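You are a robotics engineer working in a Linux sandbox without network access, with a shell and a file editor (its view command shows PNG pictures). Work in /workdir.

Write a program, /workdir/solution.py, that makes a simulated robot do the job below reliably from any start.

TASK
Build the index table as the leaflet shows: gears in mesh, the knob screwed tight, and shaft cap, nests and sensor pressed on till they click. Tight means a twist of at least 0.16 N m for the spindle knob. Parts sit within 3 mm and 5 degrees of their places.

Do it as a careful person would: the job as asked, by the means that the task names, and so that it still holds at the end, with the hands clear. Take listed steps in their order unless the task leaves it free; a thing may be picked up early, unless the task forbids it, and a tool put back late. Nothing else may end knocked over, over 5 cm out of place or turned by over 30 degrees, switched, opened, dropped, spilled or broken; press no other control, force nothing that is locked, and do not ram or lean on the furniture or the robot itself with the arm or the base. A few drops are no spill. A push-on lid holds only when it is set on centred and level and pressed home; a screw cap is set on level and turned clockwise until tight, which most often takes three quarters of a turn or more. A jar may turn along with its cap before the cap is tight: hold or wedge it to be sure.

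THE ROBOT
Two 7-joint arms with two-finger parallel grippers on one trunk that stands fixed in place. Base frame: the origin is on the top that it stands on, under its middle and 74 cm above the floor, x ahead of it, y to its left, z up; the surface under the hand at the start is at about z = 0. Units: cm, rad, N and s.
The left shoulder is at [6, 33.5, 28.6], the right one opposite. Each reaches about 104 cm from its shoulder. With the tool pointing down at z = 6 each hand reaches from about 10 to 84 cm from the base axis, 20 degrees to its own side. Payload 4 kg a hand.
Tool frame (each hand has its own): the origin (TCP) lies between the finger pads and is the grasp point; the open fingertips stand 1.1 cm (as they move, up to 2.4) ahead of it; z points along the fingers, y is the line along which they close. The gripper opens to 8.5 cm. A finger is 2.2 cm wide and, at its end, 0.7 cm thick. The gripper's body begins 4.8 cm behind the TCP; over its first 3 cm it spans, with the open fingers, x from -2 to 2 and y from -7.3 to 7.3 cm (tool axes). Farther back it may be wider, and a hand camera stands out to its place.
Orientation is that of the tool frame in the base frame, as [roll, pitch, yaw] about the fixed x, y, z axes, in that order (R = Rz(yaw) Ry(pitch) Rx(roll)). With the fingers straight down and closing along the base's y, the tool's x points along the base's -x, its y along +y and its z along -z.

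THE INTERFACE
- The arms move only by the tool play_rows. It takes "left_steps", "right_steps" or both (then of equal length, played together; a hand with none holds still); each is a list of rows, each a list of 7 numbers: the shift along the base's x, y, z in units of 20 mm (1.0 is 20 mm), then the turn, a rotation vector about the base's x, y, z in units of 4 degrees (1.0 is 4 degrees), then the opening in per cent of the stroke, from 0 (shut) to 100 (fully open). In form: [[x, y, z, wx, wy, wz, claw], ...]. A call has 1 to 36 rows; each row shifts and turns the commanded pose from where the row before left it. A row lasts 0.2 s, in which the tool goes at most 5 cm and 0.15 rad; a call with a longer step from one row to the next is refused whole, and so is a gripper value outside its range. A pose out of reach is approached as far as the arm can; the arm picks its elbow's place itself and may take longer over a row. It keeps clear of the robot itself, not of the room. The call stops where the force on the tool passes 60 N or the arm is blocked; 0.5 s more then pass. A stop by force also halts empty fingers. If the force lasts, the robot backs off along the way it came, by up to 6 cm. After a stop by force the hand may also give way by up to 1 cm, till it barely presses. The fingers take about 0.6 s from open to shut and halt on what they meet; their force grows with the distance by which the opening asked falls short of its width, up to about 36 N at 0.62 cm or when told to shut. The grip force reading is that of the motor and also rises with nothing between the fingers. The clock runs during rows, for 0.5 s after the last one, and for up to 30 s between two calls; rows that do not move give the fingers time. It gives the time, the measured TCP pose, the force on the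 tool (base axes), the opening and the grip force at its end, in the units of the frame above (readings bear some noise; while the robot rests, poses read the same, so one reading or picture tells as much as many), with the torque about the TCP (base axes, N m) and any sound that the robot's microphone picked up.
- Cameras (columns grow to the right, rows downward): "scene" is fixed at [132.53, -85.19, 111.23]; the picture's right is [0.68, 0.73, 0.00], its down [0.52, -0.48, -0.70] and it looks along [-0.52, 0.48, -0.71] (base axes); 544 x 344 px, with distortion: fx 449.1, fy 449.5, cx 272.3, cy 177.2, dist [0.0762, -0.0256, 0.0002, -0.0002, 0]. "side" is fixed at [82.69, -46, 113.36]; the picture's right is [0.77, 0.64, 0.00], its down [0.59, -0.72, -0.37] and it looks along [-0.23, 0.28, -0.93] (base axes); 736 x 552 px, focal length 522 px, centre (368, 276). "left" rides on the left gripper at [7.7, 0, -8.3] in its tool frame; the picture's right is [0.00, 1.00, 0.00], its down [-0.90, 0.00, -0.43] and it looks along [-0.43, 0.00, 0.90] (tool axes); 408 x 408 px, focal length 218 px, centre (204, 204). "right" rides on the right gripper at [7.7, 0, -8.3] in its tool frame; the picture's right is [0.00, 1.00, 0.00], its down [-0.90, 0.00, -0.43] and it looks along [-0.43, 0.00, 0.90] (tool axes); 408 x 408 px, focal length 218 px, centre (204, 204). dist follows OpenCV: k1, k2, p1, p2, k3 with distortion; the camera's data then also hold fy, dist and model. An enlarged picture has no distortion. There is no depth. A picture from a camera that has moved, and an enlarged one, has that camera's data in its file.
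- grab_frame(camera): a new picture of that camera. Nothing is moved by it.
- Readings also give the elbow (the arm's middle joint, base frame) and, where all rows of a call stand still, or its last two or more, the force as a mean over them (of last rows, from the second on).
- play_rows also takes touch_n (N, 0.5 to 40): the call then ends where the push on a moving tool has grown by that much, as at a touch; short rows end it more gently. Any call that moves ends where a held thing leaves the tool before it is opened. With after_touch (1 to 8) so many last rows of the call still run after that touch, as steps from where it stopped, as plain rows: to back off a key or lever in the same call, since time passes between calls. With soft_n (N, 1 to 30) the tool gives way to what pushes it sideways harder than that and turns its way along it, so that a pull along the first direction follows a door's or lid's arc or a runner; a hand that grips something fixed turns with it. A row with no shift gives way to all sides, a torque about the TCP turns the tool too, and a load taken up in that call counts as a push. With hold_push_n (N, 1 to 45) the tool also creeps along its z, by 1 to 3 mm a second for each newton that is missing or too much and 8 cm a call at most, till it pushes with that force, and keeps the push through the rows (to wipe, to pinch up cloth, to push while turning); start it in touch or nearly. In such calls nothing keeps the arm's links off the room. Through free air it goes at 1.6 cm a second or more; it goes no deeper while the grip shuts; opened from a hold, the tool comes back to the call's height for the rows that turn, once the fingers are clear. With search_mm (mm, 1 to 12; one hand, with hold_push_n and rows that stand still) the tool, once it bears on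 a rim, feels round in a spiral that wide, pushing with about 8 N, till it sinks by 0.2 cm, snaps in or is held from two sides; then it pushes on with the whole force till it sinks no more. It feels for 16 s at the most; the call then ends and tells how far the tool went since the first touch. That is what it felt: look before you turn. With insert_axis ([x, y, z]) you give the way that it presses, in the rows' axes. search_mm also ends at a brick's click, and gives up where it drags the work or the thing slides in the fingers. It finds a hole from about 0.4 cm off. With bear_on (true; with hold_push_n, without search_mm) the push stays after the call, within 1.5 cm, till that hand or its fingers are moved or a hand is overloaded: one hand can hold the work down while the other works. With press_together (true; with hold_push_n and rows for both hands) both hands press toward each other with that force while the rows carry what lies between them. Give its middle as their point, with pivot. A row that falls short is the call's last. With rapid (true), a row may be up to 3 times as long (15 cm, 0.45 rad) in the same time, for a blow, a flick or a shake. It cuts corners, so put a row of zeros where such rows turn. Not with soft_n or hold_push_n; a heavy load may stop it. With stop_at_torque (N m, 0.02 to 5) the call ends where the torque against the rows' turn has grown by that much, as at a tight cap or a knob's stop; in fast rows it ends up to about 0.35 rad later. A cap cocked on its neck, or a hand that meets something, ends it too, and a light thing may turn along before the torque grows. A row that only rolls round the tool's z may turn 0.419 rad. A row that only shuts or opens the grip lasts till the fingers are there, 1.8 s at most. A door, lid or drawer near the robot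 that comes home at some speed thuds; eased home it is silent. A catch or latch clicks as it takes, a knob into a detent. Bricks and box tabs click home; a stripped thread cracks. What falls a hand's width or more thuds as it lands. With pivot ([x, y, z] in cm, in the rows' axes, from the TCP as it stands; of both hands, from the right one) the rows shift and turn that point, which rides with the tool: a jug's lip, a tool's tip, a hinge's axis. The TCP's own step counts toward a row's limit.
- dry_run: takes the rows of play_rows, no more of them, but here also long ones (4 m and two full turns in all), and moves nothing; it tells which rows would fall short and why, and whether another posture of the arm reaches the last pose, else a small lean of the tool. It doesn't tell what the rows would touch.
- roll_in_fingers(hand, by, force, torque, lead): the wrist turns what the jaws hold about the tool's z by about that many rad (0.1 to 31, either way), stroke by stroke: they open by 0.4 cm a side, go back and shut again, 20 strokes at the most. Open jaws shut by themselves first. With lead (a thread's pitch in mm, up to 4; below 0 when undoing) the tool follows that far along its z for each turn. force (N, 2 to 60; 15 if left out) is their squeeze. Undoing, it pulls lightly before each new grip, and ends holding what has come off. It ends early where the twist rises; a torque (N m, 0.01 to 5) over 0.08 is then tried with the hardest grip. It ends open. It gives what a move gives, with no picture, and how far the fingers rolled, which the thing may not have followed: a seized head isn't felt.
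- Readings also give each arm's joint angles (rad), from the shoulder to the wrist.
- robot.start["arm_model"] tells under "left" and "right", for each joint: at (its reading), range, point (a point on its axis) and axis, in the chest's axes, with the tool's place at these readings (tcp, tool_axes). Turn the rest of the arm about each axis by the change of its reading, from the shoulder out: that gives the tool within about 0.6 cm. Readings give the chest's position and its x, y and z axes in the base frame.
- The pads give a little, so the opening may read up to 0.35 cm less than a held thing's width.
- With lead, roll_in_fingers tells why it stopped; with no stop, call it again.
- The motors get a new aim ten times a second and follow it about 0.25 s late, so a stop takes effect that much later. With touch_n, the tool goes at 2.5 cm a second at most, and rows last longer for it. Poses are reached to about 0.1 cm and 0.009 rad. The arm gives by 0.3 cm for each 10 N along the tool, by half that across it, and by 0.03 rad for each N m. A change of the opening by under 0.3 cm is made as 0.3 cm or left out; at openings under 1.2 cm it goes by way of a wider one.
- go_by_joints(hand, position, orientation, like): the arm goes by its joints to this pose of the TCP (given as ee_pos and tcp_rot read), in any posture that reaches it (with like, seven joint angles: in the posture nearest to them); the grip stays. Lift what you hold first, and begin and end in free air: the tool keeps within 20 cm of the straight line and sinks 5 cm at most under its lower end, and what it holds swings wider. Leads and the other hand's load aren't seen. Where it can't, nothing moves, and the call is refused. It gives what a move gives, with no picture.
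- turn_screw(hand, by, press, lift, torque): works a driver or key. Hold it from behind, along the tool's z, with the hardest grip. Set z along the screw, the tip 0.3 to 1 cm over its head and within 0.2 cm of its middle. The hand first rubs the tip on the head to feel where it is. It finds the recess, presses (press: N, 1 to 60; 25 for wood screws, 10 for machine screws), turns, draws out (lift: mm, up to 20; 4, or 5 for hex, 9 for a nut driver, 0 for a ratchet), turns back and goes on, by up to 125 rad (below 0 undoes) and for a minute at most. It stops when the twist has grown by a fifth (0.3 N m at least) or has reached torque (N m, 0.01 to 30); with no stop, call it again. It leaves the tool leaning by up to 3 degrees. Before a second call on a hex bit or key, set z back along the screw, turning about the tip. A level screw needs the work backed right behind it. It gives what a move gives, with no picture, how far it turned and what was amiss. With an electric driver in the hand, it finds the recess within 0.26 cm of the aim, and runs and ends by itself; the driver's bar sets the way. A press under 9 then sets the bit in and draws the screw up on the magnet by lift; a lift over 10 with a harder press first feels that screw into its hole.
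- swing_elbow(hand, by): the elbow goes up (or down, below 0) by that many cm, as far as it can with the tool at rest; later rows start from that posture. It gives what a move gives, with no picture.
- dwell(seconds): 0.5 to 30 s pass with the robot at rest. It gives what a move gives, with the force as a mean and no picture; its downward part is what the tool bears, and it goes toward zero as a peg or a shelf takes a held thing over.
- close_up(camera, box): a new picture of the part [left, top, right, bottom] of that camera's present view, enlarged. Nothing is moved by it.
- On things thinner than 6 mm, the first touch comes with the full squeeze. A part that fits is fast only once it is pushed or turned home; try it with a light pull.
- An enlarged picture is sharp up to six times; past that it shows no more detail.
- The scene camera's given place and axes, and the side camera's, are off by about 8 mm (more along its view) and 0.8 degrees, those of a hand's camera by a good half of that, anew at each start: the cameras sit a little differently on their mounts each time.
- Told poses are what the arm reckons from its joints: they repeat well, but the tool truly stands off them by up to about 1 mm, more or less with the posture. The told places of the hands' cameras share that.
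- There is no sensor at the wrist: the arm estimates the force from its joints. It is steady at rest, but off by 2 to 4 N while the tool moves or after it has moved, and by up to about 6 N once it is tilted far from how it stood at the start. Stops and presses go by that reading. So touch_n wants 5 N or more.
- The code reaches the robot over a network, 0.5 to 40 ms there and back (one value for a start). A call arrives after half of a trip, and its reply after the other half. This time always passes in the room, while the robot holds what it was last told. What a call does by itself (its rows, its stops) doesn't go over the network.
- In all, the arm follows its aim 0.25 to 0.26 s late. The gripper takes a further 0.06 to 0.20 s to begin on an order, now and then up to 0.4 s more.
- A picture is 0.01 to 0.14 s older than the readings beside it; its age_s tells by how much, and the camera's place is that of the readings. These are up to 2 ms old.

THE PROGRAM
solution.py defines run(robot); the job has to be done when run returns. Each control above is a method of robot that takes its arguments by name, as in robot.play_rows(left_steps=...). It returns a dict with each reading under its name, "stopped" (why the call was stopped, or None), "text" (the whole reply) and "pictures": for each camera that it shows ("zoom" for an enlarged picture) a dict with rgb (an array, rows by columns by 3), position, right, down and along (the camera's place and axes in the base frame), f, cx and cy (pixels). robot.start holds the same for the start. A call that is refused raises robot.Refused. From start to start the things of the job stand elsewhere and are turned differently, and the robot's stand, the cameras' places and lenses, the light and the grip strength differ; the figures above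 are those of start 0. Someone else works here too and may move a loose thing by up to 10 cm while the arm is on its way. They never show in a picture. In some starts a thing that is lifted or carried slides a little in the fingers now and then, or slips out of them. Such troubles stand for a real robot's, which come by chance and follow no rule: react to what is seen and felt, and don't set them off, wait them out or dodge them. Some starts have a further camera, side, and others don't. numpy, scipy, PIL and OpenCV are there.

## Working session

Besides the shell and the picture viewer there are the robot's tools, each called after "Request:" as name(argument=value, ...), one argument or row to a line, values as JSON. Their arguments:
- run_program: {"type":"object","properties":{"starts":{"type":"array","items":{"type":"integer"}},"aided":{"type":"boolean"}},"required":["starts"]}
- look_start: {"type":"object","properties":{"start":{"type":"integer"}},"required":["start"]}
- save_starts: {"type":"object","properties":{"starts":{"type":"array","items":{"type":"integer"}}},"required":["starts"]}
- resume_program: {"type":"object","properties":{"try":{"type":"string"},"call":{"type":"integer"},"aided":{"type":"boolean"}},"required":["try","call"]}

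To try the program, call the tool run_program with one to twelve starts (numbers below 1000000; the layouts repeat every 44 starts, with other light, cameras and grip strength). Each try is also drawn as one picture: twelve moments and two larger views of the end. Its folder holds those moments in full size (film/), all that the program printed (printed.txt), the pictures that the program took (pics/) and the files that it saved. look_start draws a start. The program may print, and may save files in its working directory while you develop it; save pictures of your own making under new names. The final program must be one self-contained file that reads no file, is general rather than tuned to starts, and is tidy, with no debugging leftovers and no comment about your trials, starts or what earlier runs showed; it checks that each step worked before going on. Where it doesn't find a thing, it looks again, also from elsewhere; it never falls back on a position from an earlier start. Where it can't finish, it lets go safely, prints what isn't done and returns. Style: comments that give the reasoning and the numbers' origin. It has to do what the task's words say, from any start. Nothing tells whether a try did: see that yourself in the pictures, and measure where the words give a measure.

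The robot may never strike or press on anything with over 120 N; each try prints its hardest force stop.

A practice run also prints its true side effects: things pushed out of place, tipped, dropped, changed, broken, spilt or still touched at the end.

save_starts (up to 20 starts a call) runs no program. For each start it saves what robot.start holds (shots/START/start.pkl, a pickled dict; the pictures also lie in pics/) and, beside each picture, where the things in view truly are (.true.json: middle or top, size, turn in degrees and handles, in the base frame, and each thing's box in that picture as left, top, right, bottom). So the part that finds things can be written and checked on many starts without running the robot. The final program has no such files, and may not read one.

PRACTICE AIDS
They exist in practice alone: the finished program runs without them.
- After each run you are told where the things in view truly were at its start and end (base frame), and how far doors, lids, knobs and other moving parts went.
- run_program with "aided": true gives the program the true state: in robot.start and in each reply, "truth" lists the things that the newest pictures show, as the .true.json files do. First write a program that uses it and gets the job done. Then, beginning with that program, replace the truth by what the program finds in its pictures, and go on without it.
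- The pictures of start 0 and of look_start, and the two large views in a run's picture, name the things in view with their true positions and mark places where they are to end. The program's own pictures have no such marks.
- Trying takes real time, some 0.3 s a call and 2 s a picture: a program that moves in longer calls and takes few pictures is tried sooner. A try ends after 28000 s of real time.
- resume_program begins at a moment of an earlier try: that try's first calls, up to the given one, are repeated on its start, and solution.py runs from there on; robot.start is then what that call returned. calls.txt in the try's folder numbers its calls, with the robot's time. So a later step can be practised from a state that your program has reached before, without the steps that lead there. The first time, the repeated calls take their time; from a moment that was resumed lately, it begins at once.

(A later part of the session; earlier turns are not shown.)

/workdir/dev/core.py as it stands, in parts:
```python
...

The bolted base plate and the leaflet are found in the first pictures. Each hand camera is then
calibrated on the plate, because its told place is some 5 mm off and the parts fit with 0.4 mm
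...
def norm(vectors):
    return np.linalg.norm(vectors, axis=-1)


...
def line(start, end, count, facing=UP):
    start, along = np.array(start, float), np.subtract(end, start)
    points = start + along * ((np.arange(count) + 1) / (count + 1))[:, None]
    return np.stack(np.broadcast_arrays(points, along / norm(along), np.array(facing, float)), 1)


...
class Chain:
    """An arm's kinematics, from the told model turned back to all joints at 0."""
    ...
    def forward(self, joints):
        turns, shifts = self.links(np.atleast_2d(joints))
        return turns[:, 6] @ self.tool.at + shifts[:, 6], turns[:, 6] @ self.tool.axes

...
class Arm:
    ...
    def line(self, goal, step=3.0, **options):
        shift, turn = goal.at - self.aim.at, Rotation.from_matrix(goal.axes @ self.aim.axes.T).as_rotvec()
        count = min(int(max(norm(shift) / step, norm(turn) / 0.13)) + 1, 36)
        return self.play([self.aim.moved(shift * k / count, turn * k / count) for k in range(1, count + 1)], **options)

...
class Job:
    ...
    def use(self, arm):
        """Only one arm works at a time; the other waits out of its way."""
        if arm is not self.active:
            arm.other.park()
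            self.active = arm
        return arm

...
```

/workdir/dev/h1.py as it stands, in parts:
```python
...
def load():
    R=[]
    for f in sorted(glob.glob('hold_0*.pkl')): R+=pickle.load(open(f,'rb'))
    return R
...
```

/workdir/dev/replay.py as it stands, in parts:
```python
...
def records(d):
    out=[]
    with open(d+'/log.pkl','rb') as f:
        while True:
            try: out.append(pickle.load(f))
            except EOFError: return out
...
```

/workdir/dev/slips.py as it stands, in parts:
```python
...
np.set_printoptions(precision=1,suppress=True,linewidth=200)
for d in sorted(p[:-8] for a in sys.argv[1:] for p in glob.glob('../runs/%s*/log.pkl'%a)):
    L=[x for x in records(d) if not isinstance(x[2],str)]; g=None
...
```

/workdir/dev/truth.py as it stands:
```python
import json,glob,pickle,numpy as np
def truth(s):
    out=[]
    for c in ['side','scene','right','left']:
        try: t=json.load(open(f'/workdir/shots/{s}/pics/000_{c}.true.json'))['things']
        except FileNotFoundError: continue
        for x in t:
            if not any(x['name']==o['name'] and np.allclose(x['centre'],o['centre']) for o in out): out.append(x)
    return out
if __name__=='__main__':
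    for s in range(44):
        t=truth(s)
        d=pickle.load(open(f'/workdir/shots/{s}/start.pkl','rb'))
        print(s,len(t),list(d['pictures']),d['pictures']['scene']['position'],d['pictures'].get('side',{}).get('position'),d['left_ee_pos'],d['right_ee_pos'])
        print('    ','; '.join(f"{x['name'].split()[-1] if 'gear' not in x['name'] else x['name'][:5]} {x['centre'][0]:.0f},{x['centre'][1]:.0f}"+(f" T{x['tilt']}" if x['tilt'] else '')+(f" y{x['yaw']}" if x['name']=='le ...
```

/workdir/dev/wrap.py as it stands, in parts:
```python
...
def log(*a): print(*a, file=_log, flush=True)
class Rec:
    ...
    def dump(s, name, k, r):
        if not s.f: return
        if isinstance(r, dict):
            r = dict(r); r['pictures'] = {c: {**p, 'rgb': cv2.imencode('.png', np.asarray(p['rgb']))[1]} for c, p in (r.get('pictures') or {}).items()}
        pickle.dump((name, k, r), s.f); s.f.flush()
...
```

```bash
cd /workdir; grep -A14 "DROP #137" runs/020_start133/dev.txt | cut -c1-200; echo;  grep -A32 "DROP #255" runs/020_start132/dev.txt | cut -c1-200; cat dev/why.py | head -30
```

```text
DROP #137 index disc off 0.0 at [-0.01  0.01]
   TRUTH [0.13 0.   8.2 ] tilt 0
  TROUBLE dropped
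STEP index disc t 275.6
   match_table #142 -0.5 fit 0.15
   match_table #144 -0.4 fit 0.12
   match_table #146 -6.4 fit 0.15
   match_table #148 -0.3 fit 0.17
   match_table #150 10.4 fit 0.11
  blob #151 grey [ 9.42 30.32] w 1.4 -> None
  blob #158 grey [51.55 34.21] w 2.9 -> None
  blob #161 grey [56.66 48.35] w 3.6 -> None
  blob #164 grey [ 7.71 28.44] w 1.8 -> None
  blob #169 red [15.7  23.16] w 10.1 -> None
  blob #169 red [23.16 34.14] w 2.7 -> None

DROP #255 nest off 0.0 at [ 0.61 -5.15]
   TRUTH [-23.82  -6.99   0.9 ] tilt 0
   TRUTH [ -4.51 -16.26   0.9 ] tilt 0
   TRUTH [-35.13  -3.4    0.9 ] tilt 0
   TRUTH [ 0.77 -5.05  8.8 ] tilt 0
  TROUBLE dropped
STEP nest t 638.7
   match_table #260 6.7 fit 0.66
   match_seated #261 [0.11 0.09 0.12] fit 0.86
   peg [ 0.13 -0.08 -0.  ]
   hold #272 right [ 0.03 -0.   -0.02] [ 0.19 -0.08 -0.  ] gap 3.99
   #274 t=659.0 play_rows {'touch_n': 7} stopped in row 4 (right hand): the force on the tool changed by as much as was asked; the commanded pose now lies on the row's line, as far along as the tool g
   #275 t=675.9 play_rows {'hold_push_n': 10, 'search_mm': 3, 'insert_axis': [0, 0, -1]} the right tool went since the first touch: [-0.16, -0.25, -0.13]
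   #276 t=678.0 play_rows {'hold_push_n': 16, 'insert_axis': [0, 0, -1]} heard: snap
   match_table #280 9.0 fit 0.54
   match_table #282 9.1 fit 0.53
   match_table #284 9.0 fit 0.65
   match_seated #285 [-0.22 -0.11  1.78] fit 0.94
STEP nest t 695.3
   peg [ 0.12  0.14 -0.  ]
   hold #297 right [ 0.1   0.01 -0.06] [-0.43 -0.15 -0.01] gap 3.95
   #301 t=722.6 play_rows {'hold_push_n': 26, 'insert_axis': [0, 0, -1]} heard: snap
   match_table #305 10.5 fit 0.66
   match_seated #306 [-0.01  0.07 -0.02] fit 0.88
STEP nest t 727.3
  TROUBLE the fingers didn't get the nest
STEP nest t 746.5
  blob #318 grey [ 25.54 -13.21] w 4.4 -> ('nest', array([ 25.3 , -13.27]), np.float64(-0.0), 0)
   peg [0.   0.02 0.  ]
   hold #329 left [-0.04  0.09 -0.  ] [0.12 0.23 0.  ] gap 3.99
   #333 t=769.5 play_rows {'hold_push_n': 26, 'insert_axis': [0, 0, -1]} heard: snap
   match_table #337 9.6 fit 0.74
   match_seated #338 [-0.02 -0.07 -0.08] fit 0.84
import sys,pickle,numpy as np,core
from core import *
from truth import truth
plates=pickle.load(open('/workdir/dev/plates.pkl','rb'))
np.set_printoptions(precision=1,suppress=True,linewidth=200)
class R:
    def __init__(s,n): s.start=pickle.load(open(f'/workdir/shots/{n}/start.pkl','rb'))
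def setup(n):
    job=Job(R(n)); T=truth(n)
    lf=[x for x in T if x['name']=='leaflet'][0]
    yaw=np.round(plates[n][1]/(np.pi/4))*np.pi/4; at=plates[n][0]; o=spin(UP,-yaw)@-at; o[:2]=np.round((o[:2]-(2,1))/5)*5+(2,1); print(n,'rough',at,'snapped',-spin(UP,yaw)@o); at=-spin(UP,yaw)@o
    core.find_plate=lambda v:(Pose.flat(*at[:2],0,yaw),1); core.find_leaflet=lambda v,p:(Pose.flat(*lf['centre'][:2],0,np.radians(lf['yaw'])),1)
    job.find_bench()
    job.bench.loose=[Part(k,Pose.flat(*x['centre'][:2],0,np.radians(x['yaw']))) for x in T for k in KINDS if k.name in x['name']]
    return job
if __name__=='__main__':
    import matplotlib; matplotlib.use('Agg')
```

```bash
cd /workdir/dev; export OMP_NUM_THREADS=1; python calls.py 020_start134 170 190; cat > z1.py <<'EOF'
import sys,numpy as np
from replay import records
np.set_printoptions(precision=2,suppress=True,linewidth=200)
L=records('../runs/'+sys.argv[1]); L=[x for x in L if not isinstance(x[2],str)]
for i in range(int(sys.argv[2]),int(sys.argv[3])+1):
    n,k,r=L[i]
    print(i,n,k.get('hand'),r.get('time'),'L',r.get('left_joint angles'),'R',r.get('right_joint angles'), 'like',np.array(k.get('like',[])), k.get('position') and np.array(k['position']))
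EOF
python z1.py 020_start134 177 186; ls ../runs/020_start134/film; grep -n "^18[0-5] " ../runs/020_start134/calls.txt
```

```text
170 close_ r   None None None None None None 
171 play_r r 18 51 336.9 [0.4, 19.61, 2.71] [3.14, 0.162, -0.782] 4.37 0.2 [2.0, 0.7, -0.1] 
172 play_r r 1  338.5 [0.4, 19.62, 2.74] [3.14, 0.162, -0.782] 3.12 35.8 [2.2, 1.1, 0.3] 
173 play_r r 5  340.0 [0.38, 19.58, 11.76] [3.14, 0.162, -0.782] 3.12 35.7 [1.2, 2.1, -1.6] 
174 go_by_ r   347.7 [21.97, -15.44, 11.71] [3.137, 0.161, 1.044] 3.07 35.6 [-0.2, 1.5, -1.2] 
175 play_r r 14  351.1 [21.95, -15.49, 4.93] [-3.138, 0.159, 1.045] 3.07 36.4 [0.4, 0.7, 0.5] 
176 play_r r 11  354.1 [22.0, -15.45, 2.51] [-3.14, 0.157, 1.045] 3.07 35.2 [1.3, 0.6, 0.9] stopped in row 11 (right hand)
177 play_r r 1 51 355.1 [22.0, -15.45, 2.5] [-3.14, 0.157, 1.045] 4.32 0.1 [1.1, 0.2, 0.1] 
178 play_r r 5 51 356.6 [21.93, -15.48, 11.75] [-3.14, 0.156, 1.045] 4.32 0.0 [0.2, -0.3, -3.1] 
179 go_by_ r   362.2 [15.37, -29.51, 38.93] [-3.141, -0.004, 0.428] 4.32 0.0 [1.3, 1.2, -1.5] 
180 go_by_ r   368.0 [3.61, -49.2, 24.97] [-3.129, 0.002, -1.766] 4.32 0.0 [0.9, 0.2, 0.3] 
181 go_by_ r   369.7 [-0.86, -62.26, 23.92] [3.14, 0.002, -1.799] 4.32 0.1 [0.9, 1.3, -0.5] 
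182 play_r l 1 51 370.6 [16.87, 60.94, 24.0] [3.14, 0.001, 1.202] 4.32 0.0 [1.3, 0.4, -0.1] 
183 go_by_ l   374.7 [37.03, 20.56, 12.18] [-3.122, 0.382, -0.245] 4.44 0.2 [1.3, -2.5, -0.2] stopped (left hand): the arm w
184 play_r l 1 51 375.6 [37.06, 20.63, 12.18] [-3.129, 0.375, -0.241] 4.44 0.1 [1.0, -2.4, -0.1] 
185 go_by_ l   378.8 [21.99, -15.53, 11.54] [-3.141, 0.003, -1.311] 4.37 0.1 [1.0, 1.2, 0.4] 
186 grab_f l   None None None None None None 
187 close_ l   None None None None None None 
188 play_r l 18 51 383.4 [21.94, -15.34, 2.53] [3.141, -0.003, -1.317] 4.37 0.0 [0.6, 1.4, 1.7] 
189 play_r l 1  384.9 [21.95, -15.35, 2.54] [-3.14, -0.003, -1.317] 3.19 35.9 [0.6, 1.2, 1.5] 
190 play_r l 5  386.4 [21.98, -15.33, 11.6] [-3.14, -0.005, -1.317] 3.19 36.5 [1.0, 1.3, -0.5] 
177 play_rows None 355.1 L [-1.063, 0.063, 0.152, 2.03, -0.014, 1.052, 0.019] R [0.855, 0.571, -0.007, 2.386, 0.091, 0.34, 0.096] like [] None
178 play_rows None 356.6 L [-1.063, 0.063, 0.152, 2.03, -0.014, 1.052, 0.019] R [0.819, 0.284, -0.051, 2.3, 0.059, 0.712, 0.127] like [] None
179 go_by_joints right 362.2 L [-1.063, 0.063, 0.152, 2.03, -0.014, 1.052, 0.019] R [0.321, -0.525, -0.007, 1.939, -0.005, 1.724, 0.099] like [ 0.33 -0.52 -0.    1.94 -0.    1.72  0.1 ] [ 15.41 -29.51  38.9 ]
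180 go_by_joints right 368.0 L [-1.063, 0.063, 0.152, 2.03, -0.014, 1.052, 0.019] R [-1.672, -0.298, 0.054, 2.292, 0.003, 1.15, -0.044] like [-1.74 -0.3   0.    2.29 -0.01  1.15 -0.02] [  3.62 -49.16  25.  ]
181 go_by_joints right 369.7 L [-1.063, 0.063, 0.152, 2.03, -0.014, 1.052, 0.019] R [-1.665, 0.065, 0.148, 2.03, -0.01, 1.051, 0.017] like [-1.8   0.06  0.    2.03  0.    1.05  0.  ] [ -0.83 -62.22  24.  ]
182 play_rows None 370.6 L [-1.063, 0.063, 0.152, 2.03, -0.014, 1.052, 0.019] R [-1.663, 0.061, 0.147, 2.032, -0.009, 1.047, 0.017] like [] None
183 go_by_joints left 374.7 L [0.255, 0.593, -0.148, 1.792, 0.051, 1.143, -0.176] R [-1.665, 0.061, 0.148, 2.032, -0.01, 1.047, 0.019] like [ 1.25  0.67  0.    1.56 -0.    0.92  0.07] [ 21.97 -15.49  11.55]
184 play_rows None 375.6 L [0.248, 0.588, -0.148, 1.798, 0.045, 1.134, -0.171] R [-1.663, 0.061, 0.148, 2.032, -0.009, 1.047, 0.017] like [] None
185 go_by_joints left 378.8 L [1.237, 0.674, -0.021, 1.548, 0.017, 0.925, 0.047] R [-1.663, 0.061, 0.148, 2.032, -0.009, 1.047, 0.019] like [ 1.25  0.67  0.    1.56 -0.    0.92  0.07] [ 21.97 -15.49  11.55]
186 grab_frame None None L None R None like [] None
00_0s.png
01_62s.png
02_103s.png
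03_146s.png
04_202s.png
05_283s.png
06_355s.png
07_551s.png
08_810s.png
09_1001s.png
10_1149s.png
11_1337s.png
180:180 368.0 s go_by_joints
181:181 369.7 s go_by_joints
182:182 370.6 s play_rows
183:183 374.7 s go_by_joints
184:184 375.6 s play_rows
185:185 378.8 s go_by_joints
```

```bash
cd /workdir/dev; export OMP_NUM_THREADS=1; python calls.py 020_start123 322 358; python calls.py 020_start123 372 380
```

```text
322 play_r l 1  799.8 [25.23, 67.67, 2.31] [3.141, -0.007, 1.047] 3.91 28.9 [0.4, 0.3, 0.4] 
323 play_r l 5  801.3 [25.21, 67.63, 11.38] [3.141, -0.007, 1.045] 3.91 29.2 [-0.7, -0.2, -1.1] 
324 go_by_ l   806.1 [29.02, 16.55, 18.46] [3.142, -0.011, -0.811] 3.91 29.1 [0.5, 1.3, 0.1] 
325 close_ l   None None None None None None 
326 play_r l 11  809.0 [29.24, 16.52, 12.91] [3.14, -0.009, -0.819] 3.91 29.3 [-0.3, 1.6, 0.2] 
327 close_ l   None None None None None None 
328 play_r l 3  810.7 [29.16, 16.6, 11.41] [3.14, -0.009, -0.819] 3.91 29.1 [0.4, 1.3, 1.7] 
329 play_r l 7  812.7 [29.14, 16.54, 10.42] [3.14, -0.009, -0.819] 3.91 28.6 [0.3, 1.5, -0.1] stopped in row 7 (left hand): 
330 play_r l 8  814.9 [29.23, 16.53, 9.99] [-3.137, -0.007, -0.817] 3.91 28.5 [-2.3, 2.5, 15.5] 
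331 play_r l 8  817.0 [29.23, 16.52, 9.97] [-3.133, -0.005, -0.817] 3.91 28.6 [-4.1, 3.2, 26.0] 
332 play_r l 8  819.0 [29.24, 16.51, 9.94] [-3.128, -0.004, -0.815] 3.91 29.0 [-6.0, 2.7, 34.4] 
333 play_r l 8  821.2 [29.19, 16.55, 10.18] [-3.141, -0.009, -0.819] 3.91 28.9 [0.2, 2.0, 1.4] 
334 play_r l 5  822.7 [29.15, 16.45, 18.4] [3.14, -0.009, -0.819] 3.91 29.3 [1.6, 1.2, 0.9] 
335 go_by_ l   823.4 [28.98, 16.67, 18.45] [3.14, -0.009, -0.817] 3.91 28.5 [2.4, 0.4, 0.8] 
336 close_ l   None None None None None None 
337 play_r l 11  826.2 [29.14, 16.54, 12.92] [-3.135, -0.007, -0.81] 3.91 28.9 [1.1, 1.4, -0.5] 
338 close_ l   None None None None None None 
339 play_r l 3  828.0 [29.17, 16.52, 11.31] [-3.135, -0.016, -0.808] 3.91 29.1 [0.7, 0.8, -1.0] 
340 play_r l 7  830.1 [29.19, 16.54, 10.21] [-3.135, -0.016, -0.81] 3.91 28.5 [0.2, 1.5, 0.8] stopped in row 7 (left hand): 
341 play_r l 8  832.2 [29.22, 16.54, 9.98] [-3.129, -0.014, -0.808] 3.91 28.6 [-2.7, 2.5, 16.7] 
342 play_r l 8  834.3 [29.21, 16.54, 9.96] [-3.126, -0.016, -0.808] 3.91 28.8 [-3.8, 2.0, 24.6] 
343 play_r l 8  836.4 [29.22, 16.52, 9.93] [-3.119, -0.014, -0.807] 3.91 29.1 [-5.9, 2.0, 34.9] 
344 play_r l 8  838.5 [29.24, 16.55, 10.09] [-3.133, -0.016, -0.809] 3.91 28.8 [0.5, 0.9, 2.1] 
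345 play_r l 5  840.0 [29.22, 16.55, 18.33] [-3.134, -0.018, -0.808] 3.91 29.0 [-0.1, 1.3, -1.8] 
346 go_by_ l   840.9 [28.96, 16.65, 18.37] [-3.134, -0.018, -0.809] 3.91 28.6 [0.7, 0.7, -1.4] 
347 close_ l   None None None None None None 
348 play_r l 11  843.7 [29.15, 16.67, 12.85] [3.142, -0.014, -0.815] 3.91 28.7 [1.3, 0.9, -0.6] 
349 close_ l   None None None None None None 
350 play_r l 3  845.6 [29.14, 16.66, 11.37] [-3.141, -0.021, -0.817] 3.91 28.6 [0.6, 0.4, -0.1] 
351 play_r l 7  847.5 [29.2, 16.58, 10.06] [-3.14, -0.023, -0.817] 3.91 28.5 [1.0, 0.1, 5.3] 
352 play_r l 8  849.6 [29.21, 16.56, 10.0] [-3.134, -0.021, -0.817] 3.91 28.9 [-0.6, 0.5, 16.0] 
353 play_r l 8  851.7 [29.21, 16.56, 9.98] [-3.131, -0.019, -0.815] 3.91 29.1 [-2.5, 0.6, 24.7] 
354 play_r l 8  853.8 [29.21, 16.55, 9.95] [-3.126, -0.019, -0.814] 3.91 29.1 [-5.0, 0.8, 35.4] 
355 play_r l 8  855.9 [29.2, 16.63, 10.09] [3.141, -0.021, -0.817] 3.91 28.8 [1.7, 0.4, 2.5] 
356 dwell r   856.9 [16.86, -60.97, 24.0] [-3.142, 0.005, -1.199] 5.17 0.1 [-0.2, 0.3, -0.7] 
357 play_r l 5  858.4 [29.14, 16.68, 18.41] [-3.141, -0.023, -0.817] 3.91 29.3 [0.0, 2.1, -0.4] 
358 go_by_ l   860.3 [28.55, -3.57, 11.18] [-3.14, -0.021, -1.046] 3.91 28.4 [0.7, 0.3, -0.3] 
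372 go_by_ l   894.5 [29.22, 16.61, 18.69] [-3.141, -0.004, -1.302] 3.91 28.5 [0.5, 0.7, -1.5] 
373 close_ l   None None None None None None 
374 play_r l 11  897.3 [29.3, 16.65, 13.17] [-3.141, -0.004, -1.302] 3.91 28.4 [0.7, 0.7, -0.1] 
375 close_ l   None None None None None None 
376 play_r l 3  899.0 [29.23, 16.64, 11.57] [3.141, -0.003, -1.304] 3.91 28.9 [0.6, 1.0, 0.6] 
377 play_r l 7  900.9 [29.2, 16.55, 10.26] [-3.14, -0.003, -1.302] 3.91 29.0 [-0.3, -0.3, 6.5] 
378 play_r l 8  903.0 [29.25, 16.54, 10.11] [-3.136, -0.003, -1.302] 3.91 28.7 [-0.9, 0.4, 13.9] 
379 play_r l 8  905.1 [29.18, 16.61, 10.19] [-3.14, -0.007, -1.304] 3.91 28.4 [1.9, 0.0, 1.3] 
380 play_r l 1 60 906.0 [29.17, 16.62, 10.06] [3.138, 0.0, -1.304] 5.17 0.1 [0.1, 1.3, 1.3] 
```

```bash
cd /workdir/dev; export OMP_NUM_THREADS=1; cat > z2.py <<'EOF'
import sys,glob,pickle,numpy as np
from core import *
np.set_printoptions(precision=2,suppress=True,linewidth=200)
def recs(d):
    with open(d+'/log.pkl','rb') as f:
        while True:
            try: n,k,r=pickle.load(f)
            except EOFError: return
            if isinstance(r,dict) and n!='start': r={a:b for a,b in r.items() if a!='pictures'}
            yield n,k,r
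rows=[]
for d in sum([sorted(glob.glob('../runs/%s_*'%p)) for p in sys.argv[1:]],[]):
    now=None;prev='';i=0
    for n,k,r in recs(d):
        if n=='start': ch={s:Chain(r,s) for s in('left','right')}; now=r; continue
        if n=='go_by_joints':
            s=k['hand']; a=np.array(now[s+'_joint angles']); like=np.array(k['like']); ref=isinstance(r,str)
            b=like if ref or r['stopped'] else np.array(r[s+'_joint angles'])
            P=ch[s].forward(np.linspace(a,b,41))[0]; u=P[-1]-P[0]; t=np.clip((P-P[0])@u/(u@u+1e-9),0,1)
            dev=norm(P-P[0]-t[:,None]*u).max(); sink=min(P[0,2],P[-1,2])-P[:,2].min()
            rows.append(dict(run=d[8:],i=i+1,a=a,b=b,like=like,dev=dev,sink=sink,len=norm(np.diff(P,axis=0)).sum(),peak=norm(np.diff(P,axis=0)).max()*40,dt=np.nan if ref else r['time']-now['time'],prev=prev,ref=ref,stop=(not ref) and bool(r['stopped'])))
        if isinstance(r,dict):
            i+=1; prev=n; now={**now,**{a:b for a,b in r.items() if b is not None}}
pickle.dump(rows,open('legs.pkl','wb'))
print(len(rows),'legs; refused',sum(r['ref'] for r in rows))
print('refused dev,sink:',[(round(r['dev']),round(r['sink'])) for r in rows if r['ref']])
print('done with dev>19 or sink>4.5:',sum((r['dev']>19 or r['sink']>4.5) and not r['ref'] for r in rows))
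import matplotlib; matplotlib.use('Agg'); import matplotlib.pyplot as plt
f,ax=plt.subplots(1,2,figsize=(14,6))
for r in rows:
    if r['ref'] or r['stop']: continue
    c='r' if r['dev']>20 else 'm' if r['sink']>5 else 'orange' if r['dev']>17 else 'b'
    ax[0].plot(np.abs(r['b']-r['a']).max(),r['dt'],'.',c=c,ms=3 if c=='b' else 6); ax[1].plot(r['len'],r['dt'],'.',c=c,ms=3 if c=='b' else 6)
for a in ax: a.set_ylim(0,16)
plt.tight_layout(); plt.savefig('a.png',dpi=80)
EOF
python z2.py 017 019 020
```

```text
2319 legs; refused 4
refused dev,sink: [(15, 1), (13, 0), (12, 1), (7, 2)]
done with dev>19 or sink>4.5: 104Traceback (most recent call last):
  File "/workdir/dev/z2.py", line 28, in <module>
    import matplotlib; matplotlib.use('Agg'); import matplotlib.pyplot as plt
    ^^^^^^^^^^^^^^^^^
ModuleNotFoundError: No module named 'matplotlib'
```

View /workdir/dev/a.png

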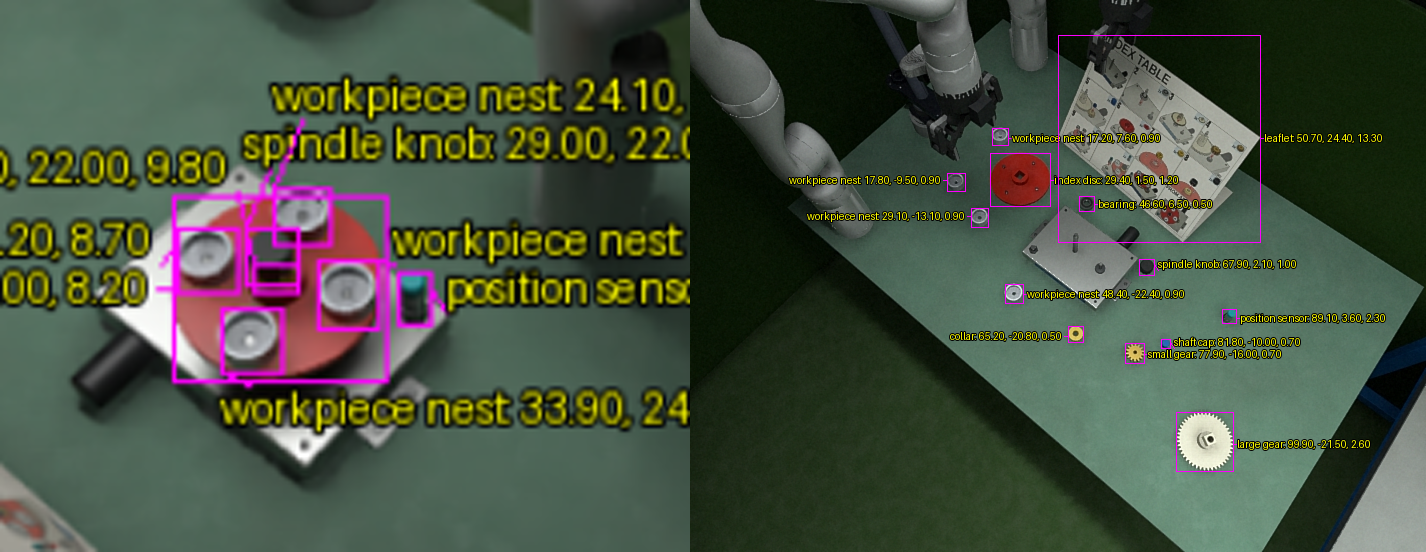

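```bash
cd /workdir/dev; export OMP_NUM_THREADS=1; sed -i '/^import matplotlib/,$d' z2.py; cat > z3.py <<'EOF'
import pickle,numpy as np,cv2
rows=pickle.load(open('legs.pkl','rb'))
ims=[]
for key,sx in((lambda r:np.abs(r['b']-r['a']).max(),150),(lambda r:r['peak'],3.6)):
    im=np.full((640,640,3),255,np.uint8)
    for t in range(16): cv2.line(im,(0,630-t*40),(640,630-t*40),(225,225,225)); cv2.putText(im,str(t),(0,628-t*40),0,.4,(0,0,0))
    for r in sorted(rows,key=lambda r:r['dev']):
        if r['ref'] or r['stop']: continue
        c=(0,0,255) if r['dev']>20 else (255,0,255) if r['sink']>5 else (0,160,255) if r['dev']>16 else (200,0,0) if r['prev']=='go_by_joints' else (160,160,160)
        cv2.circle(im,(int(15+key(r)*sx),int(630-r['dt']*40)),2,c,-1)
    ims.append(im)
cv2.imwrite('a.png',np.hstack(ims))
np.set_printoptions(precision=2,suppress=True,linewidth=200)
for r in rows:
    if r['ref']: print(r['run'],r['i'],r['a'],r['like'])
EOF
python z3.py
```

```text
017_start99 293 [ 0.33  1.18  0.02  0.71  0.09  0.46 -0.13] [ 0.75  0.51  0.    2.35 -1.56 -0.76  0.41]
019_start119 314 [ 0.01  0.13  0.    1.87 -0.17  0.85 -0.77] [ 1.34  0.84  0.    2.11 -1.45 -1.06  0.22]
020_start123 159 [ 1.18  0.23 -0.06  1.95 -0.46  0.57  0.04] [ 1.35  0.85  0.    2.11 -1.45 -1.06  0.21]
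020_start126 508 [ 0.61  0.52 -0.01  1.82 -0.72  0.53 -0.71] [ 1.28  0.66  0.    2.08 -1.47 -0.89  0.02]
```

View /workdir/dev/a.png

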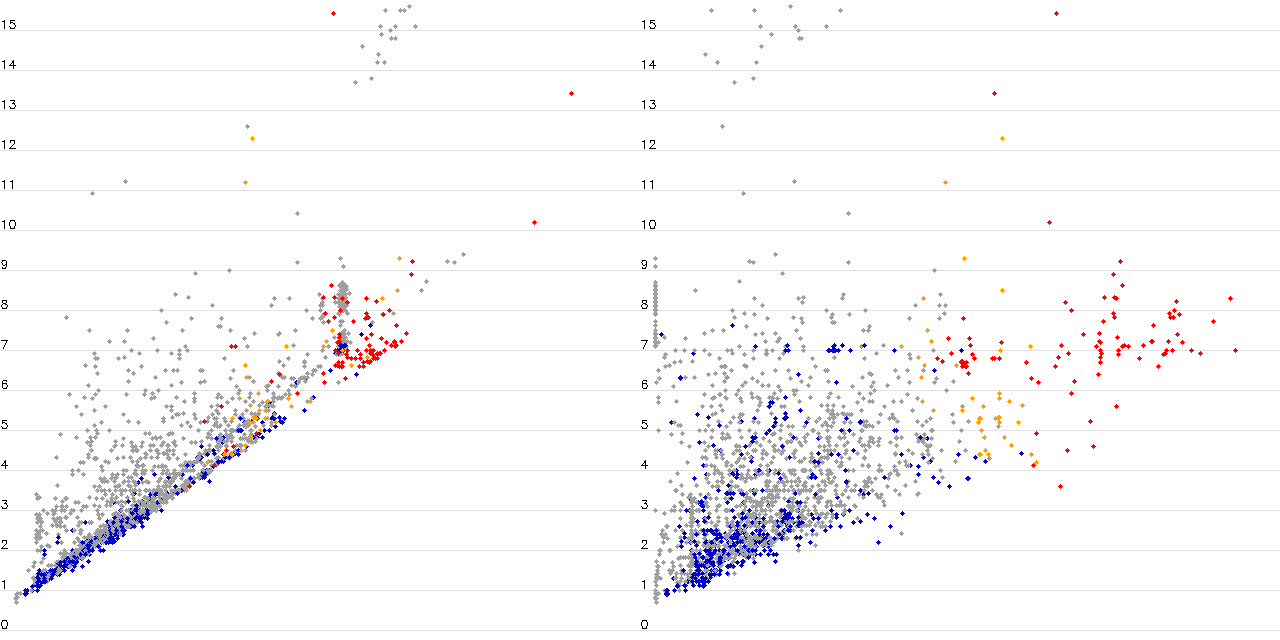

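```bash
cd /workdir/dev; export OMP_NUM_THREADS=1; sed -i "s/like=like,dev=dev/like=like,end=None if ref else np.array(r[s+'_joint angles']),side=s,chain=ch[s],dev=dev/" z2.py; python z2.py 011 012 013 014 015 016 017 018 019 020; cat > z4.py <<'EOF'
import pickle,numpy as np
from core import *
np.set_printoptions(precision=2,suppress=True,linewidth=200)
rows=pickle.load(open('legs.pkl','rb'))
print('stopped legs: off the straight joint line')
for r in rows:
    if r['stop']:
        u=r['like']-r['a']; t=(r['end']-r['a'])@u/(u@u); print(r['run'],r['i'],'dev %.0f sink %.1f t %.2f'%(r['dev'],r['sink'],t),r['end']-r['a']-t*u)
d=np.array([np.abs(r['end']-r['like']).max() for r in rows if not r['ref'] and not r['stop']])
print('end-like',np.percentile(d,[50,90,99,99.9,100]))
for r in rows:
    if not r['ref'] and not r['stop'] and np.abs(r['end']-r['like']).max()>.3: print(r['run'],r['i'],r['like'],r['end']-r['like'])
print('refused')
for r in rows:
    if r['ref']:
        P,A=r['chain'].forward(np.linspace(r['a'],r['like'],11)); print(r['run'],r['i'],'dev %.0f sink %.1f'%(r['dev'],r['sink']),'tilt',np.degrees(np.arccos(-A[:,2,2])).round(),'z',P[:,2].round())
EOF
python z4.py
```

```text
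stopped legs: off the straight joint lineTraceback (most recent call last):
  File "/workdir/dev/z2.py", line 14, in <module>
    for n,k,r in recs(d):
                 ~~~~^^^
  File "/workdir/dev/z2.py", line 5, in recs
    with open(d+'/log.pkl','rb') as f:
         ~~~~^^^^^^^^^^^^^^^^^^^
FileNotFoundError: [Errno 2] No such file or directory: '../runs/012_start84/log.pkl'
Traceback (most recent call last):
  File "/workdir/dev/z4.py", line 8, in <module>
    u=r['like']-r['a']; t=(r['end']-r['a'])@u/(u@u); print(r['run'],r['i'],'dev %.0f sink %.1f t %.2f'%(r['dev'],r['sink'],t),r['end']-r['a']-t*u)
                           ~^^^^^^^
KeyError: 'end'
```

```bash
cd /workdir/dev; export OMP_NUM_THREADS=1; python z2.py 011 014 017 019 020;  python z4.py
```

```text
3645 legs; refused 34
refused dev,sink: [(20, 0), (7, 0), (7, 0), (12, 0), (3, 0), (18, 0), (13, 0), (3, 0), (7, 0), (2, 0), (7, 0), (2, 0), (9, 0), (2, 0), (18, 0), (19, 0), (7, 0), (2, 0), (8, 0), (10, 1), (9, 0), (2, 0), (2, 0), (7, 0), (22, 0), (19, 0), (11, 0), (3, 0), (8, 0), (5, 0), (15, 1), (13, 0), (12, 1), (7, 2)]
done with dev>19 or sink>4.5: 193
stopped legs: off the straight joint line
011_start83 354 dev 1 sink 0.0 t 0.00 [0. 0. 0. 0. 0. 0. 0.]
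011_start83 466 dev 0 sink 0.0 t 0.87 [-0.02 -0.01 -0.03  0.01  0.02 -0.   -0.02]
014_start1 84 dev 4 sink 0.0 t 0.18 [-0.01  0.    0.01 -0.   -0.   -0.    0.01]
014_start1 263 dev 6 sink 0.0 t 0.00 [ 0. -0. -0.  0. -0.  0.  0.]
014_start1 277 dev 1 sink 0.0 t 0.33 [ 0.   -0.   -0.01 -0.    0.   -0.    0.  ]
014_start26 264 dev 6 sink 0.0 t 0.00 [ 0.14 -0.01 -0.19 -0.03  0.1   0.06 -0.13]
017_start98 84 dev 1 sink 0.0 t 0.22 [-0.   -0.02 -0.01  0.07  0.03 -0.11 -0.02]
017_start98 126 dev 1 sink 0.0 t 1.01 [-0.   -0.   -0.    0.   -0.   -0.    0.01]
019_start119 55 dev 2 sink 0.0 t 0.83 [-0. -0. -0. -0. -0.  0.  0.]
019_start119 292 dev 4 sink 0.0 t 0.82 [-0.04 -0.03 -0.12 -0.03  0.02  0.03 -0.01]
019_start119 315 dev 5 sink 0.3 t 0.93 [-0.   -0.    0.02 -0.02 -0.02  0.03  0.04]
020_start134 183 dev 29 sink 0.0 t 0.59 [-0.04  0.18 -0.21  0.04  0.06  0.17 -0.22]
end-like [0.03 0.1  0.2  0.32 0.5 ]
011_start52 38 [ 0.98 -0.01  0.    1.73  0.04  1.41 -1.32] [-0.3   0.01 -0.3  -0.01  0.   -0.   -0.  ]
011_start83 633 [-1.15  0.02  0.    1.77 -0.38  1.48  1.92] [ 0.49 -0.01  0.5   0.01 -0.01  0.    0.01]
011_start83 670 [ 1.16  0.01  0.    1.62 -0.22  1.58 -1.25] [-0.3   0.01 -0.3  -0.    0.   -0.   -0.  ]
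014_start8 35 [ 0.85 -0.02  0.    1.74  0.04  1.41 -1.32] [-0.36  0.01 -0.35 -0.01 -0.    0.    0.01]
020_start134 573 [ 1.71  0.02 -0.    1.63  0.1   1.7  -0.81] [-0.34  0.01 -0.35 -0.01  0.01 -0.   -0.01]
020_start134 602 [-0.4  -0.02  0.    1.66 -0.21  1.52  1.68] [ 0.34 -0.02  0.33  0.01  0.01 -0.   -0.01]
refused
011_start83 576 dev 20 sink 0.0 tilt [12. 16. 21. 27. 33. 39. 45. 51. 57. 63. 69.] z [32. 37. 42. 48. 53. 59. 64. 68. 72. 75. 77.]
011_start83 577 dev 7 sink 0.0 tilt [39. 42. 45. 48. 51. 54. 57. 60. 63. 66. 69.] z [59. 61. 64. 66. 68. 70. 72. 73. 75. 76. 77.]
014_start1 95 dev 7 sink 0.0 tilt [49. 49. 49. 49. 48. 47. 46. 45. 45. 44. 44.] z [37. 36. 34. 31. 29. 26. 23. 20. 17. 14. 12.]
014_start1 109 dev 12 sink 0.0 tilt [55. 53. 53. 54. 57. 59. 61. 62. 62. 62. 61.] z [12. 14. 18. 22. 27. 32. 36. 40. 43. 46. 48.]
014_start1 110 dev 3 sink 0.0 tilt [59. 60. 61. 61. 62. 62. 62. 62. 62. 62. 61.] z [32. 34. 36. 38. 40. 42. 43. 45. 46. 47. 48.]
014_start1 198 dev 18 sink 0.0 tilt [53. 51. 50. 48. 47. 46. 46. 47. 48. 50. 53.] z [31. 28. 25. 23. 20. 18. 16. 14. 13. 12. 12.]
014_start26 69 dev 13 sink 0.0 tilt [66. 66. 65. 63. 61. 58. 55. 53. 52. 52. 53.] z [51. 48. 45. 40. 36. 31. 26. 22. 18. 14. 12.]
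014_start26 69 dev 3 sink 0.0 tilt [66. 66. 66. 65. 65. 64. 63. 62. 61. 59. 58.] z [51. 50. 48. 46. 45. 42. 40. 38. 36. 33. 31.]
014_start26 116 dev 7 sink 0.0 tilt [68. 65. 62. 59. 55. 53. 50. 49. 49. 50. 53.] z [51. 47. 42. 37. 32. 27. 23. 19. 16. 13. 11.]
014_start26 116 dev 2 sink 0.0 tilt [68. 67. 65. 64. 62. 60. 59. 57. 55. 54. 53.] z [51. 49. 47. 44. 42. 40. 37. 35. 32. 30. 27.]
014_start26 132 dev 7 sink 0.0 tilt [58. 58. 57. 55. 54. 52. 51. 50. 50. 51. 53.] z [41. 39. 36. 33. 29. 26. 22. 19. 16. 13. 12.]
014_start26 132 dev 2 sink 0.0 tilt [58. 58. 58. 57. 57. 56. 55. 55. 54. 53. 52.] z [41. 40. 39. 37. 36. 34. 33. 31. 29. 28. 26.]
014_start26 149 dev 9 sink 0.0 tilt [59. 57. 55. 52. 49. 47. 45. 44. 45. 48. 53.] z [42. 39. 34. 30. 26. 22. 18. 15. 13. 12. 11.]
014_start26 149 dev 2 sink 0.0 tilt [59. 58. 57. 56. 55. 53. 52. 51. 49. 48. 47.] z [42. 40. 39. 37. 34. 32. 30. 28. 26. 24. 22.]
014_start26 248 dev 18 sink 0.1 tilt [85. 82. 79. 75. 70. 66. 62. 59. 58. 59. 62.] z [64. 57. 50. 42. 35. 28. 22. 17. 14. 12. 11.]
014_start26 266 dev 19 sink 0.0 tilt [62. 60. 59. 59. 60. 61. 61. 60. 60. 60. 62.] z [50. 45. 40. 36. 32. 28. 24. 20. 16. 13. 11.]
014_start3 54 dev 7 sink 0.0 tilt [66. 65. 63. 61. 59. 57. 55. 53. 52. 52. 53.] z [47. 45. 42. 38. 34. 30. 26. 22. 18. 15. 12.]
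014_start3 54 dev 2 sink 0.0 tilt [66. 65. 65. 64. 63. 62. 61. 60. 59. 58. 57.] z [47. 46. 45. 43. 42. 40. 38. 36. 34. 32. 30.]
014_start3 70 dev 8 sink 0.0 tilt [63. 58. 54. 50. 46. 44. 43. 43. 45. 49. 53.] z [43. 38. 34. 29. 25. 21. 18. 15. 13. 12. 11.]
014_start3 86 dev 10 sink 0.5 tilt [ 1.  8. 15. 22. 27. 31. 34. 37. 40. 44. 48.] z [17. 16. 15. 15. 15. 15. 15. 14. 14. 14. 15.]
014_start3 117 dev 9 sink 0.0 tilt [59. 58. 57. 56. 54. 53. 51. 50. 50. 51. 53.] z [42. 39. 36. 33. 29. 25. 21. 18. 15. 13. 11.]
014_start3 117 dev 2 sink 0.0 tilt [59. 58. 58. 58. 57. 57. 56. 55. 54. 54. 53.] z [42. 41. 39. 38. 36. 34. 33. 31. 29. 27. 25.]
014_start3 247 dev 2 sink 0.0 tilt [28. 28. 30. 31. 32. 34. 35. 37. 39. 40. 42.] z [12. 12. 13. 13. 14. 14. 15. 15. 16. 17. 17.]
014_start3 316 dev 7 sink 0.0 tilt [51. 51. 51. 50. 50. 50. 50. 52. 54. 58. 62.] z [30. 28. 25. 22. 20. 17. 15. 13. 12. 11. 11.]
014_start3 430 dev 22 sink 0.2 tilt [46. 40. 37. 36. 36. 35. 33. 28. 23. 15.  7.] z [12. 12. 13. 15. 18. 20. 23. 25. 27. 29. 31.]
014_start3 473 dev 19 sink 0.0 tilt [46. 42. 40. 39. 39. 40. 41. 42. 43. 44. 44.] z [12. 13. 15. 17. 20. 23. 26. 28. 31. 33. 34.]
014_start8 66 dev 11 sink 0.0 tilt [62. 60. 59. 57. 55. 53. 51. 50. 50. 51. 53.] z [46. 42. 38. 34. 30. 26. 22. 19. 16. 13. 12.]
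014_start8 66 dev 3 sink 0.0 tilt [62. 61. 60. 60. 59. 58. 57. 56. 55. 54. 53.] z [46. 44. 42. 40. 38. 36. 34. 32. 30. 28. 26.]
014_start8 82 dev 8 sink 0.0 tilt [37. 28. 20. 14. 14. 19. 27. 35. 44. 53. 61.] z [12. 12. 13. 15. 17. 20. 23. 27. 31. 36. 40.]
014_start8 99 dev 5 sink 0.0 tilt [63. 60. 56. 53. 49. 46. 44. 42. 42. 42. 44.] z [42. 39. 36. 33. 29. 26. 23. 19. 17. 14. 12.]
017_start99 293 dev 15 sink 0.5 tilt [46. 47. 49. 50. 51. 51. 50. 48. 46. 45. 46.] z [13. 14. 14. 14. 15. 15. 14. 13. 13. 13. 14.]
019_start119 314 dev 13 sink 0.4 tilt [18. 25. 31. 36. 40. 42. 45. 47. 50. 55. 62.] z [28. 26. 24. 23. 21. 18. 16. 14. 12. 11. 12.]
020_start123 159 dev 12 sink 0.7 tilt [29. 33. 36. 39. 40. 42. 44. 47. 51. 56. 62.] z [24. 23. 21. 19. 17. 15. 13. 12. 11. 11. 11.]
020_start126 508 dev 7 sink 2.1 tilt [30. 32. 34. 36. 38. 40. 42. 45. 48. 52. 57.] z [16. 16. 15. 15. 14. 14. 14. 14. 14. 15. 16.]
```

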